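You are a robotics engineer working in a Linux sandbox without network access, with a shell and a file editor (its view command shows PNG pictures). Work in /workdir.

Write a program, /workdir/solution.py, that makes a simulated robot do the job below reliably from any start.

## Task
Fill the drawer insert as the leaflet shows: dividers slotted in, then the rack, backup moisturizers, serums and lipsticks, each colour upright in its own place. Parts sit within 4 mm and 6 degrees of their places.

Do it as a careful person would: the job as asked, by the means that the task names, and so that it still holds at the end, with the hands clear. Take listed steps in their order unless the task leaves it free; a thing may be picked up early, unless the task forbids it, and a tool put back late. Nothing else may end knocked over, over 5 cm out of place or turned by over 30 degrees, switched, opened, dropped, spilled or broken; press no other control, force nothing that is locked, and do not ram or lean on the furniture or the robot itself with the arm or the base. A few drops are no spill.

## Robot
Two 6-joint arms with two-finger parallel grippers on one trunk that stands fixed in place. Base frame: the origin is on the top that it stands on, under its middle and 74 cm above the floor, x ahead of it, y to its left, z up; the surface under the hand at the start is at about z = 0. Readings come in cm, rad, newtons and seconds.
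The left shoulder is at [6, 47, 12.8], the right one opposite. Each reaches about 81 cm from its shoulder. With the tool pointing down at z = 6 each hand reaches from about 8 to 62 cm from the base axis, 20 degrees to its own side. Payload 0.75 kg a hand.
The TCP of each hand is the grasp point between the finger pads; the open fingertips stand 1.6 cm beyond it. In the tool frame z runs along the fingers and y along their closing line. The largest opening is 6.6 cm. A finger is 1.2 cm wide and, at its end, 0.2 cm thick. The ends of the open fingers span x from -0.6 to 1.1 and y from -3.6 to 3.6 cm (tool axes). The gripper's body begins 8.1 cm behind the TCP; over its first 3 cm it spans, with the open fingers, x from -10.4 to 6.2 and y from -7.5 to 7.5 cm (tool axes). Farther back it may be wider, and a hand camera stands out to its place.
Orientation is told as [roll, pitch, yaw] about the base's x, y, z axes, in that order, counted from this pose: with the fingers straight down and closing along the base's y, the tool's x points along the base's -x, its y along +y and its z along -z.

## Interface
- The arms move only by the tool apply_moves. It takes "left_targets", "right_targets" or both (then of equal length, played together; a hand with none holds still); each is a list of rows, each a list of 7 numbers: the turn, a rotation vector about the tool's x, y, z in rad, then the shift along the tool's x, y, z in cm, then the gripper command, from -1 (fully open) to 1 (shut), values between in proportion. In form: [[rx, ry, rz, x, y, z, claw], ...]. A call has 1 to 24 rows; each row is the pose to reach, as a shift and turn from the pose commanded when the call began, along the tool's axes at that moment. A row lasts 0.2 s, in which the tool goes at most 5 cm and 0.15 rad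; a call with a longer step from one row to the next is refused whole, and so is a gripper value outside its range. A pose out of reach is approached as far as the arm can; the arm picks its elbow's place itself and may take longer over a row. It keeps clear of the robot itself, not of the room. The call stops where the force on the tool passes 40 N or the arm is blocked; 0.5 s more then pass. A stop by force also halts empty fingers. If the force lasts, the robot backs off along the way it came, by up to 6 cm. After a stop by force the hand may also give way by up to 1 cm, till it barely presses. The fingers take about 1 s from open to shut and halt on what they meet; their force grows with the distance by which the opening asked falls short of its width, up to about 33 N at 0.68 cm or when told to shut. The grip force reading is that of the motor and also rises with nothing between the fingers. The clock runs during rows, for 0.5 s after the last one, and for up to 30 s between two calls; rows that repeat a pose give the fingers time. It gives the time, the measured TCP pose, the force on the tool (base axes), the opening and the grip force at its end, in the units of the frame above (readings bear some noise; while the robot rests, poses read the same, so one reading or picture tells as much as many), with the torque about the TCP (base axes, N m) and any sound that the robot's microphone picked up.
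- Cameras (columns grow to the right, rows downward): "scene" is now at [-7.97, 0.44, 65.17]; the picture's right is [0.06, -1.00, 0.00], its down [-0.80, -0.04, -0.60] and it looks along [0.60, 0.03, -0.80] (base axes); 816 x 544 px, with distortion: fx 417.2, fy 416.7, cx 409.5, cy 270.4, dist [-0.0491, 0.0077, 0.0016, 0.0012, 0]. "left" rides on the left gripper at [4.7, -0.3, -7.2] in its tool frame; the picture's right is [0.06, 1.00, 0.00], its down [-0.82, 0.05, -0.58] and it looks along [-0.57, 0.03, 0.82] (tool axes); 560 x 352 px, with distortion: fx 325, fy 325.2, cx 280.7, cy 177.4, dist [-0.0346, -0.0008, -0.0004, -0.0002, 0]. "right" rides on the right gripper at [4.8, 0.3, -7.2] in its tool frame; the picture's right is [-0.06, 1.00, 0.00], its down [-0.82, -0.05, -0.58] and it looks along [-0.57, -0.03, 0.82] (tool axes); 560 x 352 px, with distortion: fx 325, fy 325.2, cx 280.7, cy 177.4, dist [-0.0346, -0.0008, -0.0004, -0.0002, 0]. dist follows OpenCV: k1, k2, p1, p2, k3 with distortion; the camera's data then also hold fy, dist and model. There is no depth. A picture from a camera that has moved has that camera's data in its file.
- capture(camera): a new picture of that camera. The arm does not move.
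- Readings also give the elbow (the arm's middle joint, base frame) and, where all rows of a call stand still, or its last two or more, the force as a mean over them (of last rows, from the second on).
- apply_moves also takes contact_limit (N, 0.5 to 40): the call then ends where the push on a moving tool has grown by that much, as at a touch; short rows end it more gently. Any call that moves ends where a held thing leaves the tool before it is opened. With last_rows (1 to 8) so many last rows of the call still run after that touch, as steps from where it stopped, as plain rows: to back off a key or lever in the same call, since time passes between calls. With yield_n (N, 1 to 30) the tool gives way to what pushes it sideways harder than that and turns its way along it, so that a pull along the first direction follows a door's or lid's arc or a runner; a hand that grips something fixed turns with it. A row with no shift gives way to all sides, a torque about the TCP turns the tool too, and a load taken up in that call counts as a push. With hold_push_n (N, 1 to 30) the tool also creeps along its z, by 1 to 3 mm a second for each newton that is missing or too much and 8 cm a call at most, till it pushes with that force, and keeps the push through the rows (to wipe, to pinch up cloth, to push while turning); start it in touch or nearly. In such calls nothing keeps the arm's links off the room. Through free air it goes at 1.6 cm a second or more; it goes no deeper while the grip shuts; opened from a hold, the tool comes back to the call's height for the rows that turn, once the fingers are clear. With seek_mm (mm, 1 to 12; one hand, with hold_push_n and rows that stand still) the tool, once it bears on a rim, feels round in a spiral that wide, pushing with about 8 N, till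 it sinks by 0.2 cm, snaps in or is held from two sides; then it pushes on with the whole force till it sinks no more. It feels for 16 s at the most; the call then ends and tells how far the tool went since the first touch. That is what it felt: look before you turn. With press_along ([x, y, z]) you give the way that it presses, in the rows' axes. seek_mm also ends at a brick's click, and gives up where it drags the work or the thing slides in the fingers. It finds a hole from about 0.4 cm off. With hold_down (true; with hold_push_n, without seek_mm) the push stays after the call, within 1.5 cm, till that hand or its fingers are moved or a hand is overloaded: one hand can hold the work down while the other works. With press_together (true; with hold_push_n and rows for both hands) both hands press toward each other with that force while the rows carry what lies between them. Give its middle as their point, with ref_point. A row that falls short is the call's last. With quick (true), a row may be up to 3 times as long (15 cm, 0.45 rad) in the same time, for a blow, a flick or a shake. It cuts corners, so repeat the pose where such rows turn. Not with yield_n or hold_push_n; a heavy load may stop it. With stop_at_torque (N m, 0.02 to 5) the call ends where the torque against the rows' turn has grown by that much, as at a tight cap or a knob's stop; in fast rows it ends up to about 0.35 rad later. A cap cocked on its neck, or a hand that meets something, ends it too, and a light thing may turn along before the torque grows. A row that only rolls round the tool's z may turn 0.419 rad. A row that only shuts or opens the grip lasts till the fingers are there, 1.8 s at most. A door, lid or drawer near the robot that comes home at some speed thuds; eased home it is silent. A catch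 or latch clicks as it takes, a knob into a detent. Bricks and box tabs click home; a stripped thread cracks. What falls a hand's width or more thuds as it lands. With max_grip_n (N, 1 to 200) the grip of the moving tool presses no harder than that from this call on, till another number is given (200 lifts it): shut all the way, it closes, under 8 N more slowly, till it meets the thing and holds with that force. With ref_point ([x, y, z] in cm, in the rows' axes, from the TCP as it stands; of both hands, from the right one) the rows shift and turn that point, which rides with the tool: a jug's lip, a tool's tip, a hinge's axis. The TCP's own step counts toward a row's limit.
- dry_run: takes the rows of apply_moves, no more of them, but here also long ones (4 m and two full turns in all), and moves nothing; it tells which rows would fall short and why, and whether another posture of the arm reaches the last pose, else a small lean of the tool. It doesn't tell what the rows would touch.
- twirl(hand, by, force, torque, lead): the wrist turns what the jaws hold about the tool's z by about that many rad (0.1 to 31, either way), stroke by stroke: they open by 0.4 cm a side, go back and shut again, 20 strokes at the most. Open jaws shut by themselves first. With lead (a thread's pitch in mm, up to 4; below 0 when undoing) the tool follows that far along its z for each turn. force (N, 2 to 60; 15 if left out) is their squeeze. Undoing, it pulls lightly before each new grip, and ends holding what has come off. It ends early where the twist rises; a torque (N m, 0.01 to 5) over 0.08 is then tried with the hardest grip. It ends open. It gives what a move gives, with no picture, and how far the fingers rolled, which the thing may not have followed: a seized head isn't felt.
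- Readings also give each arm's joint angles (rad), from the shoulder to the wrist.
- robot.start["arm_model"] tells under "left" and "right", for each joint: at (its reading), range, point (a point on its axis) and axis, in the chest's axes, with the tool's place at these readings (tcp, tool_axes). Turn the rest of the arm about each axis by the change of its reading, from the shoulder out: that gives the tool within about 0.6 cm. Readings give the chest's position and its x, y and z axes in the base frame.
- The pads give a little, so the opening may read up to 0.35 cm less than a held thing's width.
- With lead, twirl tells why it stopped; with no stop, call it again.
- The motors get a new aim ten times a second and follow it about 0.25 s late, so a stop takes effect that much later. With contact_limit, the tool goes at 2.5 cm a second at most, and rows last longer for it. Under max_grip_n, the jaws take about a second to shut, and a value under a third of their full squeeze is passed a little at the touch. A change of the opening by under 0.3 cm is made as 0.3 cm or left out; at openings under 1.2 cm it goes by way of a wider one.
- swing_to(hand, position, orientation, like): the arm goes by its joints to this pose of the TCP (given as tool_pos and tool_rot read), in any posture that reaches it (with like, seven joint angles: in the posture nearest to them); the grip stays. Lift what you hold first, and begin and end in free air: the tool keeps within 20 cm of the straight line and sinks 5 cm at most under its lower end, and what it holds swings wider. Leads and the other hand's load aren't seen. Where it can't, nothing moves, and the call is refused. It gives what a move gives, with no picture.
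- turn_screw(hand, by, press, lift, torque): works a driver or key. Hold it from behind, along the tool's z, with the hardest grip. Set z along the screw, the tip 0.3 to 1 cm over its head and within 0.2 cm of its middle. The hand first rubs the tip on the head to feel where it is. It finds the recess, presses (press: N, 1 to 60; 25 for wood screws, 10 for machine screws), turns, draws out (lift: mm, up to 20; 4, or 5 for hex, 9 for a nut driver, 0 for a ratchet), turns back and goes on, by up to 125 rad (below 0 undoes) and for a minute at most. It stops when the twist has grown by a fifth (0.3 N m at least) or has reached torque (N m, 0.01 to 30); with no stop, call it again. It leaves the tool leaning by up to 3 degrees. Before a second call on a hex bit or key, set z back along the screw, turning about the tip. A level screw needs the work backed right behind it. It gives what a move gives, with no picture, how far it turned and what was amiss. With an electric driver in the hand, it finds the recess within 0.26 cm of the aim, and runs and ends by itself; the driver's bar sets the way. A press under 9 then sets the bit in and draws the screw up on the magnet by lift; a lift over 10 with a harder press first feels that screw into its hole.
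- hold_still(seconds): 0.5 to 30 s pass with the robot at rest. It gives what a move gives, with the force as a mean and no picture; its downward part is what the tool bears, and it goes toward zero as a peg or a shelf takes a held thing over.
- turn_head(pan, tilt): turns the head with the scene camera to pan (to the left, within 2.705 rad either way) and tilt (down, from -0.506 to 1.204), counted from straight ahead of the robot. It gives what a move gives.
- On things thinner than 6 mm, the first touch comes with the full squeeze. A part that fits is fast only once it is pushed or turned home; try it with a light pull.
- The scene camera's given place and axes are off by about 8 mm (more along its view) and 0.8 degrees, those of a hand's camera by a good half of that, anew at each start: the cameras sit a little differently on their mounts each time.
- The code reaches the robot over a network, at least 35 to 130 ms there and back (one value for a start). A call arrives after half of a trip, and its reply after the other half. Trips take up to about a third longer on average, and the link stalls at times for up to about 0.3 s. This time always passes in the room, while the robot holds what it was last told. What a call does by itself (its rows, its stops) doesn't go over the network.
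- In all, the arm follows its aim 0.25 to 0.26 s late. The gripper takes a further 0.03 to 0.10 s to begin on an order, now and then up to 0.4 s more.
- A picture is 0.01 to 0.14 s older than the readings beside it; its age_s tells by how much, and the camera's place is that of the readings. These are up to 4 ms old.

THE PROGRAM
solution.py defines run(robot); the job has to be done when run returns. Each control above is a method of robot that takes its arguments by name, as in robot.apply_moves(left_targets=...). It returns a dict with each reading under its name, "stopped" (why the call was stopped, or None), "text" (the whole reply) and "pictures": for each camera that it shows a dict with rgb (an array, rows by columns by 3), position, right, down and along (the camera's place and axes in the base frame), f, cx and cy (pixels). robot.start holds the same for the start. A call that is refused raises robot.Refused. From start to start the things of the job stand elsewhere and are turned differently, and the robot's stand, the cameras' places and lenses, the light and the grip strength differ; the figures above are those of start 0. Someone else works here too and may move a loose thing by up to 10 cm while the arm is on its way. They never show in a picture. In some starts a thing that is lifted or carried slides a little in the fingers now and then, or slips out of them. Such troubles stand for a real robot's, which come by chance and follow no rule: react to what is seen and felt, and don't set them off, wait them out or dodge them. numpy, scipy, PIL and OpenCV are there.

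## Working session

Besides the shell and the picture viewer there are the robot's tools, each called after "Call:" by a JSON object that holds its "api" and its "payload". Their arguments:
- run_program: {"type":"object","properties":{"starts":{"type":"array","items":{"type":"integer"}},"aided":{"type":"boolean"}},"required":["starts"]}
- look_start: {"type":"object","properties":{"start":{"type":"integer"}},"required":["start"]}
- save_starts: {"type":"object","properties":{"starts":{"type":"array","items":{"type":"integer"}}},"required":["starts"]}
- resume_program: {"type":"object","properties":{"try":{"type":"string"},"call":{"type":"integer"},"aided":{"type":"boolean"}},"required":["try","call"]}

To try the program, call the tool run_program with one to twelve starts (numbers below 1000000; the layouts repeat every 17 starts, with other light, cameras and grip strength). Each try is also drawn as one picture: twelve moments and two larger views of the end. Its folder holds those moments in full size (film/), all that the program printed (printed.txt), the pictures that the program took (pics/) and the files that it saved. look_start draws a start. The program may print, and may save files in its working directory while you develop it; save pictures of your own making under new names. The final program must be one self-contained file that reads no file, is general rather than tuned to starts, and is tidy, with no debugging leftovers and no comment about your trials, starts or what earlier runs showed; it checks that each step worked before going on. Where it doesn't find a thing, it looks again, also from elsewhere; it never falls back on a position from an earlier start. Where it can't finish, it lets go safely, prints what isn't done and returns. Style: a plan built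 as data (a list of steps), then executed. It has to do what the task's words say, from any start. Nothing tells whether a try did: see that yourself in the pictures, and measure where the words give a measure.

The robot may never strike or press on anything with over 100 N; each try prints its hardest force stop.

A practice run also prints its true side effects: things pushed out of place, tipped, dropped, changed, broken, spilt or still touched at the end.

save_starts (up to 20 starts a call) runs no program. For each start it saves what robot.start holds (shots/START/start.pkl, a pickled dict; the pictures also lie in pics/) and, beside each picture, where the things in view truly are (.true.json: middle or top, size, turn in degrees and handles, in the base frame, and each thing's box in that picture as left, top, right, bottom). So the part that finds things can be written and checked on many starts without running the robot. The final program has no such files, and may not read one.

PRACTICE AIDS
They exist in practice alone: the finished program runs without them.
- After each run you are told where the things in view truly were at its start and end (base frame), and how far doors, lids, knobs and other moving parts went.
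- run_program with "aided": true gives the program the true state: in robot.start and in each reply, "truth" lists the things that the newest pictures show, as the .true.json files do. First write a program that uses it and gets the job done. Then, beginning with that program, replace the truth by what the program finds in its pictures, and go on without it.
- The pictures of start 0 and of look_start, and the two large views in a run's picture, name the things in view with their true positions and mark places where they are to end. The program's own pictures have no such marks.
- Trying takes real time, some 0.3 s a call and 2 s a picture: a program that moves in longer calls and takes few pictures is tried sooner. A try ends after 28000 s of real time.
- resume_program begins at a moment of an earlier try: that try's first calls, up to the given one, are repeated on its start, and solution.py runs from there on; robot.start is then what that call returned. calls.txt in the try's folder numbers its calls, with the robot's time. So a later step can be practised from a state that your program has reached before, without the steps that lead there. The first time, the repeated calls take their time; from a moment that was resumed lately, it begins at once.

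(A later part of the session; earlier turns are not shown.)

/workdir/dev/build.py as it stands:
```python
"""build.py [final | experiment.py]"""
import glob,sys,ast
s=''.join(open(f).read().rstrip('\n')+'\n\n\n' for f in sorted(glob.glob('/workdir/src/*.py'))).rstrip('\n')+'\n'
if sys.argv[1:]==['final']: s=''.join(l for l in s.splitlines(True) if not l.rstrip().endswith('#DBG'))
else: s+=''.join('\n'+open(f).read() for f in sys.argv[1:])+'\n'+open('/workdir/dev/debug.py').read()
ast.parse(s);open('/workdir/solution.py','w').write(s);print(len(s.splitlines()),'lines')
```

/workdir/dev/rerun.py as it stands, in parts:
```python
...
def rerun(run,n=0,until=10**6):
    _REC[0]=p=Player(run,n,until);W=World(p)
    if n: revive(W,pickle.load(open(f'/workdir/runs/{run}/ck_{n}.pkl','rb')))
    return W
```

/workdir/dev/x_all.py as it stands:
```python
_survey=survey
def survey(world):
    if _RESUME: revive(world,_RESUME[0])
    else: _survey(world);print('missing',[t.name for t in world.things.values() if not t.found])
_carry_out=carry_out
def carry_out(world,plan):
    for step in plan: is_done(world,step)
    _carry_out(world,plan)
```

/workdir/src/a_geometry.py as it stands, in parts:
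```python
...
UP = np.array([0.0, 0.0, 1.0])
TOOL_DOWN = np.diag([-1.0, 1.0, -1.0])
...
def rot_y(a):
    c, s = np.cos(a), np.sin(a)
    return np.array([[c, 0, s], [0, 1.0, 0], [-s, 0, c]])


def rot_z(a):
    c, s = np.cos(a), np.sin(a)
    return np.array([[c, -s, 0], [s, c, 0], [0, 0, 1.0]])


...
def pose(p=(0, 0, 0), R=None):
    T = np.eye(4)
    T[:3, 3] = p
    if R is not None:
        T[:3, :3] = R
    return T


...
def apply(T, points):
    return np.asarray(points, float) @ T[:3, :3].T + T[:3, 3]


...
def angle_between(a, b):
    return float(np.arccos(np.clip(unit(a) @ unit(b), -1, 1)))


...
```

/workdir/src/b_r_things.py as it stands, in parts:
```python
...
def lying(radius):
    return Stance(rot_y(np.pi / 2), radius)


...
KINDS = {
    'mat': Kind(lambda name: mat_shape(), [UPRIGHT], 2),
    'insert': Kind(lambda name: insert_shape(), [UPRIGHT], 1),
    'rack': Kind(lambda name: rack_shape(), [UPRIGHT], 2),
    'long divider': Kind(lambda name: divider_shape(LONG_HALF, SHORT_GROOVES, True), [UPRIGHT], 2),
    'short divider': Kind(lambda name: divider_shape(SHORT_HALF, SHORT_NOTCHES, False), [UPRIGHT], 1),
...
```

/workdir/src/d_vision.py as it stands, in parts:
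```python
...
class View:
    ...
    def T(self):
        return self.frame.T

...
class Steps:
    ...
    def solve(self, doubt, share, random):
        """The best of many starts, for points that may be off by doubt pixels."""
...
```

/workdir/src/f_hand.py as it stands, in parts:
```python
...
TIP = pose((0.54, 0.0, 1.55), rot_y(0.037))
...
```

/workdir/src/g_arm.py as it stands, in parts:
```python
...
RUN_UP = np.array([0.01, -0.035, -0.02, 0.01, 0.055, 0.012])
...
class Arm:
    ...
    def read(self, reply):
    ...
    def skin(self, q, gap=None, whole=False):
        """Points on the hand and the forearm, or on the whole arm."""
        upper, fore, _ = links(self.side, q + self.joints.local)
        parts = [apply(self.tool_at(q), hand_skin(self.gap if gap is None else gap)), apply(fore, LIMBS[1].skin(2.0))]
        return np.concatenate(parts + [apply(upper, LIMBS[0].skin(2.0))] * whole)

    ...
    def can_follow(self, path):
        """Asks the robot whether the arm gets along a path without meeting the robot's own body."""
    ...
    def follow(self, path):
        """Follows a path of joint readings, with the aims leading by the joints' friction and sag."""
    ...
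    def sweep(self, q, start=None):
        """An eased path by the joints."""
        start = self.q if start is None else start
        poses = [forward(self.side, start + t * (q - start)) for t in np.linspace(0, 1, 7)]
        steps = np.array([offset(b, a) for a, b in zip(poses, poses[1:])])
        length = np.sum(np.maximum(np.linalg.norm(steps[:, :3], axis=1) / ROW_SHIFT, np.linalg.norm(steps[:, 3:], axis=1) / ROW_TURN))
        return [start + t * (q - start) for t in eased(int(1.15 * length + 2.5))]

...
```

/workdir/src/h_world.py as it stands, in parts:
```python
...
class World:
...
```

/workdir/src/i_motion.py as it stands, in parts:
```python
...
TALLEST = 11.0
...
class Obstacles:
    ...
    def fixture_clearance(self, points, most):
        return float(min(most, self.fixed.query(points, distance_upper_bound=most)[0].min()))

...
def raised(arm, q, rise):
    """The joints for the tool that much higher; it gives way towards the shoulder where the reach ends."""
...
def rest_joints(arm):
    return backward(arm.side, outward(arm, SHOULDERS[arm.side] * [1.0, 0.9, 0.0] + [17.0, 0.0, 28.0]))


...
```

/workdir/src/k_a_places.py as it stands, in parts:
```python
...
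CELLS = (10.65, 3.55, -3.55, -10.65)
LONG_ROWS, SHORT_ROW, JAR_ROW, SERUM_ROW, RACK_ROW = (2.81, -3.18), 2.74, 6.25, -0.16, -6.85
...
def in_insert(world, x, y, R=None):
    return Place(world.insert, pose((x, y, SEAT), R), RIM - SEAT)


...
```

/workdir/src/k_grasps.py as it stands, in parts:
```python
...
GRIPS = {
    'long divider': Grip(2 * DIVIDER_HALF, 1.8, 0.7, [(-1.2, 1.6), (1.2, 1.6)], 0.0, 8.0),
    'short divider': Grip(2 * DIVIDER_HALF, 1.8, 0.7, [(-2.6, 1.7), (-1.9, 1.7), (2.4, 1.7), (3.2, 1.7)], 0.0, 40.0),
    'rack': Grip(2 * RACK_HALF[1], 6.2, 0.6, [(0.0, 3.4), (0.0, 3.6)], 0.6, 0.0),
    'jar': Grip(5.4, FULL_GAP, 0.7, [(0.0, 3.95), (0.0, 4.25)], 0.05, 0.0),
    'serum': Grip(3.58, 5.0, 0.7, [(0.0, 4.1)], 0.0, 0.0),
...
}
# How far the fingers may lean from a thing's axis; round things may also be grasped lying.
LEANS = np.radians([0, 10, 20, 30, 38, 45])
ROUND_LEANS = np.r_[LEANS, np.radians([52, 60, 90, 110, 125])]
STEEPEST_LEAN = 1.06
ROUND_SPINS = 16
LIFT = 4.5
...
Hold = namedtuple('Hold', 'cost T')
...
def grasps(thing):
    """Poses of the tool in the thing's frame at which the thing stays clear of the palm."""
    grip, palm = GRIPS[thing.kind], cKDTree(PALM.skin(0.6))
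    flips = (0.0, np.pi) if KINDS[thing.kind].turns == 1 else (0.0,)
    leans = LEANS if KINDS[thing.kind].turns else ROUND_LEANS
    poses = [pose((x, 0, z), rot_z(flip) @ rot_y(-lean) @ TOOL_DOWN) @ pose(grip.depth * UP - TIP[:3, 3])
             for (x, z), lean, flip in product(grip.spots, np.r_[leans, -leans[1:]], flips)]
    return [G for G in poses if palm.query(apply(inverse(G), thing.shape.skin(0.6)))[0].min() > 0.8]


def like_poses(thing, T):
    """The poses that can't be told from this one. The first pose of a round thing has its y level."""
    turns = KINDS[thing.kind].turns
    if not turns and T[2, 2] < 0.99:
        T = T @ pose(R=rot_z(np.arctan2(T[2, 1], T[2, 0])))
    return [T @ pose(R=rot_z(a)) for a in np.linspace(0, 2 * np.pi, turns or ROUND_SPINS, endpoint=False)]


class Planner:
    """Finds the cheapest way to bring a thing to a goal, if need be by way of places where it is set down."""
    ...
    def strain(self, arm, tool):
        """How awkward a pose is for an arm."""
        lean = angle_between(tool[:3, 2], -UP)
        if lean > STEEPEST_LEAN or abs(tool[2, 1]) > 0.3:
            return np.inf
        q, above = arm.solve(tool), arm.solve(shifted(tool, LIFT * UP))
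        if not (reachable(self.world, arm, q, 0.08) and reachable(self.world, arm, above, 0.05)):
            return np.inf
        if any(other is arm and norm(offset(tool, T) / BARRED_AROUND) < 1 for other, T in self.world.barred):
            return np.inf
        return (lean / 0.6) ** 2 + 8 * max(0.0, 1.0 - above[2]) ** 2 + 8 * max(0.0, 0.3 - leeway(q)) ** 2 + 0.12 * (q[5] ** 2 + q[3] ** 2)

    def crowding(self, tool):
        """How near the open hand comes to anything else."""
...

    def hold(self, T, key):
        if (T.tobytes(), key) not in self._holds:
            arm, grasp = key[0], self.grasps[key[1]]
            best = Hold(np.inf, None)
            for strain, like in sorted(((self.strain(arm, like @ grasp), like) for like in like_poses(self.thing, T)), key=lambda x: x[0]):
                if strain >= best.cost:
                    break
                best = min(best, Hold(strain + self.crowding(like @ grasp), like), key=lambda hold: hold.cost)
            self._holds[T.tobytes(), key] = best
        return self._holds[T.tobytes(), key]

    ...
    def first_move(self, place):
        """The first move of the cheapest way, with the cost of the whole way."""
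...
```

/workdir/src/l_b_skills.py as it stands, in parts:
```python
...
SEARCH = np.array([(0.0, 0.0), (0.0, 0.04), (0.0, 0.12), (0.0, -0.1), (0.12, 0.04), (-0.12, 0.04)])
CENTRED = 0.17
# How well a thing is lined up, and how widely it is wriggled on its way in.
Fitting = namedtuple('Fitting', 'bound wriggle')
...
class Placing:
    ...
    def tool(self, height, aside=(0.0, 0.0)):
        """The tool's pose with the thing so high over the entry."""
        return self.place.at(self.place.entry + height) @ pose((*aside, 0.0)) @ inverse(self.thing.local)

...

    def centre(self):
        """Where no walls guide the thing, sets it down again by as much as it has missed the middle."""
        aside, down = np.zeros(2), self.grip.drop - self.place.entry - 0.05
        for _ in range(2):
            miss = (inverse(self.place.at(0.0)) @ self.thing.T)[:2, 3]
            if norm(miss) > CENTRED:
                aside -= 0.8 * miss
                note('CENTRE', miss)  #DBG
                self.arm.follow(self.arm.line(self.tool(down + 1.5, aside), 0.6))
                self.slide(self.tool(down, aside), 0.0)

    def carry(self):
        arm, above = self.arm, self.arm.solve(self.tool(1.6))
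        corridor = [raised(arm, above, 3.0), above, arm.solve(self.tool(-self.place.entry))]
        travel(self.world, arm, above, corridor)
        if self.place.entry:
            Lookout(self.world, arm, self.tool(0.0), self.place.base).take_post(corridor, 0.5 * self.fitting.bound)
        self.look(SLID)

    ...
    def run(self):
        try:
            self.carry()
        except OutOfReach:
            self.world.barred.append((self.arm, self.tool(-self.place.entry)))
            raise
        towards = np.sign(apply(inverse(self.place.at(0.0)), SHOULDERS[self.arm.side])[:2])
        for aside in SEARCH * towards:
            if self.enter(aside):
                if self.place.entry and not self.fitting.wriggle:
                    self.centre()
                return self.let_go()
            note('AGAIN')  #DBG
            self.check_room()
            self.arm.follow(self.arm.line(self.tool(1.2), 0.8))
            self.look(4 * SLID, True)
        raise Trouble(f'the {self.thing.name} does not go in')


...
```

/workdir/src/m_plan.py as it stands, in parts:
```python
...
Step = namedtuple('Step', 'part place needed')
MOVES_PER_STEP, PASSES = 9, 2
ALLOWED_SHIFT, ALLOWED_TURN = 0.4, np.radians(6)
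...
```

```bash
cd /workdir && python3 - <<'E'
p='src/l_b_skills.py';s=open(p).read()
a=s.index("    def centre(self):");b=s.index("    def carry(self):")
s=s[:a]+s[b:]
s=s.replace("""                if self.place.entry and not self.fitting.wriggle:
                    self.centre()
""","").replace("CENTRED = 0.17\n","")
open(p,'w').write(s)
p='src/k_grasps.py';s=open(p).read()
s=s.replace("np.radians([52, 60, 90, 110, 125])","np.radians([52, 60, 90, 110, 125, 138, 148])")
s=s.replace("""                best = min(best, Hold(strain + self.crowding(like @ grasp), like), key=lambda hold: hold.cost)
""","""                cost = strain + self.crowding(like @ grasp)
                if cost < best.cost and self.clears_robot(arm, like @ grasp):
                    best = Hold(cost, like)
""")
s=s.replace("""    def hold(self, T, key):""","""    def clears_robot(self, arm, tool):
        \"\"\"Near its own body, the robot is asked whether the hand may go there.\"\"\"
        if self.obstacles.fixture_clearance(apply(tool, self.skin[::4]), 6.0) == 6.0:
            return True
        q = arm.solve(tool)
        return arm.can_follow(arm.sweep(raised(arm, q, TALLEST))[::3] + [raised(arm, q, LIFT), q + RUN_UP, q])

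    def hold(self, T, key):""")
open(p,'w').write(s)
p='src/m_plan.py';s=open(p).read()
s=s.replace("MOVES_PER_STEP, PASSES = 9, 2","MOVES_PER_STEP, PASSES = 12, 2")
open(p,'w').write(s)
E
cat dev/r.py; grep -n "^68[5-7] " runs/016_start66/calls.txt
```

```text
"""r.py RUN N [experiment]: builds a solution.py that goes on from checkpoint N of that try"""
import sys,subprocess,base64,pickle,zlib
run,n=sys.argv[1],int(sys.argv[2])
subprocess.run(['python3','/workdir/dev/build.py',sys.argv[3] if len(sys.argv)>3 else '/workdir/dev/x_all.py'])
blob=base64.b64encode(zlib.compress(open(f'/workdir/runs/{run}/ck_{n}.pkl','rb').read())).decode()
calls=[]
with open(f'/workdir/runs/{run}/replies.pkl','rb') as f:
    while len(calls)<=n: calls.append(pickle.load(f))
open('/workdir/solution.py','a').write(f'''
import base64 as _b,zlib as _z
_RESUME[:]=[_pickle.loads(_z.decompress(_b.b64decode({blob!r}))),_pickle.loads(_z.decompress(_b.b64decode({base64.b64encode(zlib.compress(pickle.dumps(calls))).decode()!r})))]
''')
685:685 1146.7 s capture
686:686 1146.7 s capture
687:687 1150.3 s dry_run
```

```bash
cd /workdir && export OMP_NUM_THREADS=1 && cat dev/rerun.py | head -30; cat > dev/t40.py <<'E'
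exec(open('/workdir/dev/rerun.py').read())
W=rerun('016_start66',686)
Arm.can_follow=lambda *a:True
th=W.things['teal serum'];P=Planner(W,th);arm=W.arms['left']
for key in P.keys:
    if key[0] is arm:
        G=P.grasps[key[1]];h=P.hold(th.T,key)
        if h.cost<np.inf: T=h.T@G;print(key[1],round(h.cost,1),'lean',np.degrees(angle_between(G[:3,2],-UP)).round(),'z',T[:3,2].round(2),'x',T[:3,0].round(2),arm.solve(T).round(2))
t=time.time();m=P.first_move(in_insert(W,SERUM_ROW,CELLS[3]));print(m.cost,time.time()-t)
E
python3 dev/t40.py
```

```text
"""rerun(run, n) -> world as at checkpoint n, with a robot that replays the try from there"""
exec(open('/workdir/dev/lib.py').read())
run=None;exec(open('/workdir/dev/debug.py').read())
QUIET=[False]
def note(*a):
    if not QUIET[0] and a[0] not in('move','PIC'):
        print(f'[{_REC[0].n}]',*[round(float(x),3) if isinstance(x,float) else x for x in a if not(isinstance(x,str) and '_tool_pos' in x)])
class End(BaseException): pass
class Player:
    class Refused(Exception): pass
    def __init__(s,run,n,until=10**6): s.t=Try(run);s.n=n;s.start=s.t.reply(0);s.f=None;s.truth=[];s.until=until
    def __getattr__(s,name):
        def call(**kw):
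            s.n+=1
            if s.n>=len(s.t.calls) or s.n>s.until: raise End('end')
            nm,k,_=s.t.calls[s.n]
            if nm!=name or k.get('camera')!=kw.get('camera') or set(k)!=set(kw): raise End(f'call {s.n} was {nm} {list(k)}, now {name} {list(kw)}')
            r=s.t.reply(s.n)
            if r.get('truth') and 'scene' in r['pictures']: s.truth=r['truth']['things'] if isinstance(r['truth'],dict) else r['truth']
            return r
        return call
def rerun(run,n=0,until=10**6):
    _REC[0]=p=Player(run,n,until);W=World(p)
    if n: revive(W,pickle.load(open(f'/workdir/runs/{run}/ck_{n}.pkl','rb')))
    return W
10 10.9 lean 125.0 z [-0.57  0.06 -0.82] x [ 0.81 -0.09 -0.57] [-0.67 -0.04  2.53 -0.32  1.2   2.86]
22 9.4 lean 125.0 z [-0.57  0.06 -0.82] x [-0.81  0.09  0.57] [-0.65 -0.    2.52 -0.31  1.18 -0.27]
[686] MOVE teal serum 27.565 ('left', array([0.387, 0.   , 3.17 ]), array([15.961,  4.793,  1.79 ]))
27.565201332419733 1.5569167137145996
```

```bash
cd /workdir && export OMP_NUM_THREADS=1 && python3 - <<'E'
p='src/k_grasps.py';s=open(p).read()
s=s.replace("if lean > STEEPEST_LEAN or abs(tool[2, 1]) > 0.3:","if lean > STEEPEST_LEAN or abs(tool[2, 1]) > 0.4:")
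s=s.replace("return (lean / 0.6) ** 2 + 8 *","return (lean / 0.6) ** 2 + 8 * tool[2, 1] ** 2 + 8 *")
open(p,'w').write(s)
E
cat > dev/t40.py <<'E'
exec(open('/workdir/dev/rerun.py').read())
W=rerun('016_start66',686)
Arm.can_follow=lambda *a:True
GRIPS['serum']=GRIPS['serum']._replace(spots=[(0,4.1),(0,2.8),(0,1.6)])
ROUND_LEANS=np.radians([90,100,110,118,125,132,140])
th=W.things['teal serum'];P=Planner(W,th);arm=W.arms['left'];C=[]
for key in P.keys:
    if key[0] is arm:
        G=P.grasps[key[1]]
        for L in like_poses(th,th.T):
            T=L@G;s=P.strain(arm,T)
            if s<np.inf:
                c=P.crowding(T)
                if c<np.inf: C.append((f'spot {apply(G,TIP[:3,3]-.7*UP)[2]:.1f} lean {np.degrees(angle_between(G[:3,2],-UP)):.0f} xup {T[2,0]:.1f} roll {T[2,1]:.1f} cost {s:.1f}+{c:.1f}',arm.solve(T).round(4).tolist()))
print(len(C))
open('dev/x_probe2.py','w').write(f'C={C!r}\n'+'''
def run(robot):
    W=World(robot);arm=W.arms['left'];arm.follow(arm.sweep(rest_joints(arm)));o=[]
    for n,q in C:
        q=np.array(q);ok=arm.can_follow(arm.sweep(raised(arm, q, TALLEST))[::3] + [raised(arm, q, LIFT), q + RUN_UP, q]);o.append(f'{n} {ok}')
    open('probe.txt','w').write('\\n'.join(o))
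''')
E
python3 dev/t40.py && python3 dev/build.py dev/x_probe2.py
```

```text
16
2619 lines
```

Call:
{"api": "run_program", "payload": {"starts": [66], "aided": true}}

```text
start 66: the program ran to its end; ended at 4 s after 17 calls; force stops 0; side effects: none; picture: runs/018_start66/film.png
truly, at the start (base frame, cm): drawer insert middle [38.0, 3.1, 2.8], turned -91.0 degrees; long divider middle [25.2, 0.4, 2.3], turned -90.0 degrees; long divider middle [21.8, 0.4, 2.3], turned -90.0 degrees; short divider middle [43.6, -19.1, 2.3], turned 0.0 degrees; short divider middle [43.6, -22.6, 2.3], turned 0.0 degrees; short divider middle [43.6, -26.1, 2.3], turned 0.0 degrees; backup moisturizer middle [37.9, 22.6, 3.3], turned -117.0 degrees; backup moisturizer middle [45.8, 28.2, 3.3], turned 130.0 degrees; backup moisturizer middle [37.7, 31.8, 3.3], turned -81.0 degrees; backup moisturizer middle [29.3, 43.2, 3.3], turned -119.0 degrees; face serum middle [10.8, 14.1, 4.5], turned -72.0 degrees; face serum middle [29.5, 20.4, 5.4], turned -83.0 degrees; face serum middle [44.0, 39.9, 5.4], turned -27.0 degrees; face serum middle [12.4, 33.9, 1.8], turned 84.0 degrees; lipstick rack middle [21.4, -33.0, 3.0], turned -176.0 degrees; lipstick middle [14.8, -11.4, 0.9], turned 99.0 degrees
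truly, at the end (base frame, cm): drawer insert middle [38.0, 3.1, 2.8], turned -91.0 degrees; long divider middle [25.2, 0.4, 2.3], turned -90.0 degrees; long divider middle [21.8, 0.4, 2.3], turned -90.0 degrees; short divider middle [43.6, -19.1, 2.3], turned 0.0 degrees; short divider middle [43.6, -22.6, 2.3], turned 0.0 degrees; short divider middle [43.6, -26.1, 2.3], turned 0.0 degrees; backup moisturizer middle [37.9, 22.6, 3.3], turned -117.0 degrees; backup moisturizer middle [45.8, 28.2, 3.3], turned 130.0 degrees; backup moisturizer middle [37.7, 31.8, 3.3], turned -81.0 degrees; backup moisturizer middle [29.3, 43.2, 3.3], turned -119.0 degrees; face serum middle [10.8, 14.1, 4.5], turned -72.0 degrees; face serum middle [29.5, 20.4, 5.4], turned -83.0 degrees; face serum middle [44.0, 39.9, 5.4], turned -27.0 degrees; face serum middle [12.4, 33.9, 1.8], turned 84.0 degrees; lipstick rack middle [21.4, -33.0, 3.0], turned -176.0 degrees; lipstick middle [14.8, -11.4, 0.9], turned 99.0 degrees
```

```bash
cd /workdir && python3 dev/build.py dev/x_all.py; cat runs/018_start66/probe.txt
```

```text
2620 lines
spot 4.1 lean 118 xup -0.5 roll -0.0 cost 1.7+8.7 False
spot 4.1 lean 125 xup -0.6 roll -0.0 cost 2.2+8.7 False
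spot 4.1 lean 132 xup -0.7 roll -0.0 cost 2.9+8.4 False
spot 4.1 lean 118 xup 0.5 roll 0.0 cost 0.7+8.4 False
spot 4.1 lean 125 xup 0.6 roll 0.0 cost 1.1+8.3 False
spot 2.8 lean 118 xup -0.5 roll -0.0 cost 1.7+3.7 False
spot 2.8 lean 125 xup -0.6 roll -0.0 cost 2.3+3.8 True
spot 2.8 lean 110 xup 0.3 roll 0.0 cost 0.4+3.6 False
spot 2.8 lean 118 xup 0.5 roll 0.0 cost 0.7+3.7 True
spot 2.8 lean 125 xup 0.6 roll 0.0 cost 1.1+3.7 True
spot 1.6 lean 110 xup -0.3 roll -0.0 cost 1.3+2.3 True
spot 1.6 lean 118 xup -0.5 roll -0.0 cost 1.8+2.2 True
spot 1.6 lean 125 xup -0.6 roll -0.0 cost 2.3+2.3 True
spot 1.6 lean 110 xup 0.3 roll 0.0 cost 0.4+2.1 True
spot 1.6 lean 118 xup 0.5 roll 0.0 cost 0.7+2.2 True
spot 1.6 lean 125 xup 0.6 roll 0.0 cost 1.1+2.2 True
```

```bash
cd /workdir && export OMP_NUM_THREADS=1 && python3 - <<'E'
p='src/k_grasps.py';s=open(p).read()
s=s.replace("abs(tool[2, 1]) > 0.4:","abs(tool[2, 1]) > 0.3:").replace(" + 8 * tool[2, 1] ** 2 + 8 *"," + 8 *")
s=s.replace("""# How far the fingers may lean from a thing's axis; round things may also be grasped lying.
LEANS = np.radians([0, 10, 20, 30, 38, 45])
ROUND_LEANS = np.r_[LEANS, np.radians([52, 60, 90, 110, 125, 138, 148])]
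""","""# How far the fingers may lean from a thing's axis. Round things may also be grasped lying, if need be by the foot.
LEANS = np.radians([0, 10, 20, 30, 38, 45])
ROUND_LEANS = np.r_[LEANS, np.radians([52, 60, 90, 110, 125])]
FOOT_SPOT, FOOT_LEANS = (0.0, 1.8), np.radians([110, 125])
""")
s=s.replace("""    leans = LEANS if KINDS[thing.kind].turns else ROUND_LEANS
    poses = [pose((x, 0, z), rot_z(flip) @ rot_y(-lean) @ TOOL_DOWN) @ pose(grip.depth * UP - TIP[:3, 3])
             for (x, z), lean, flip in product(grip.spots, np.r_[leans, -leans[1:]], flips)]
""","""    ways = list(product(grip.spots, LEANS if KINDS[thing.kind].turns else ROUND_LEANS))
    ways += [(FOOT_SPOT, lean) for lean in FOOT_LEANS if not KINDS[thing.kind].turns]
    poses = [pose((x, 0, z), rot_z(flip) @ rot_y(signed) @ TOOL_DOWN) @ pose(grip.depth * UP - TIP[:3, 3])
             for ((x, z), lean), flip in product(ways, flips) for signed in sorted({-lean, lean})]
""")
open(p,'w').write(s)
E
cat > dev/t40.py <<'E'
exec(open('/workdir/dev/rerun.py').read())
W=rerun('016_start66',686)
Arm.can_follow=lambda *a:True
th=W.things['teal serum']
t=time.time();m=Planner(W,th).first_move(in_insert(W,SERUM_ROW,CELLS[3]));print(m.cost,time.time()-t,len(grasps(th)))
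E
python3 dev/t40.py; python3 dev/build.py dev/x_all.py; cp -r src bak/src_013
```

```text
[686] MOVE teal serum 20.296 ('left', array([0.614, 0.   , 1.002]), array([15.961,  4.793,  1.79 ]))
20.295648916715002 1.606290578842163 25
2622 lines
```

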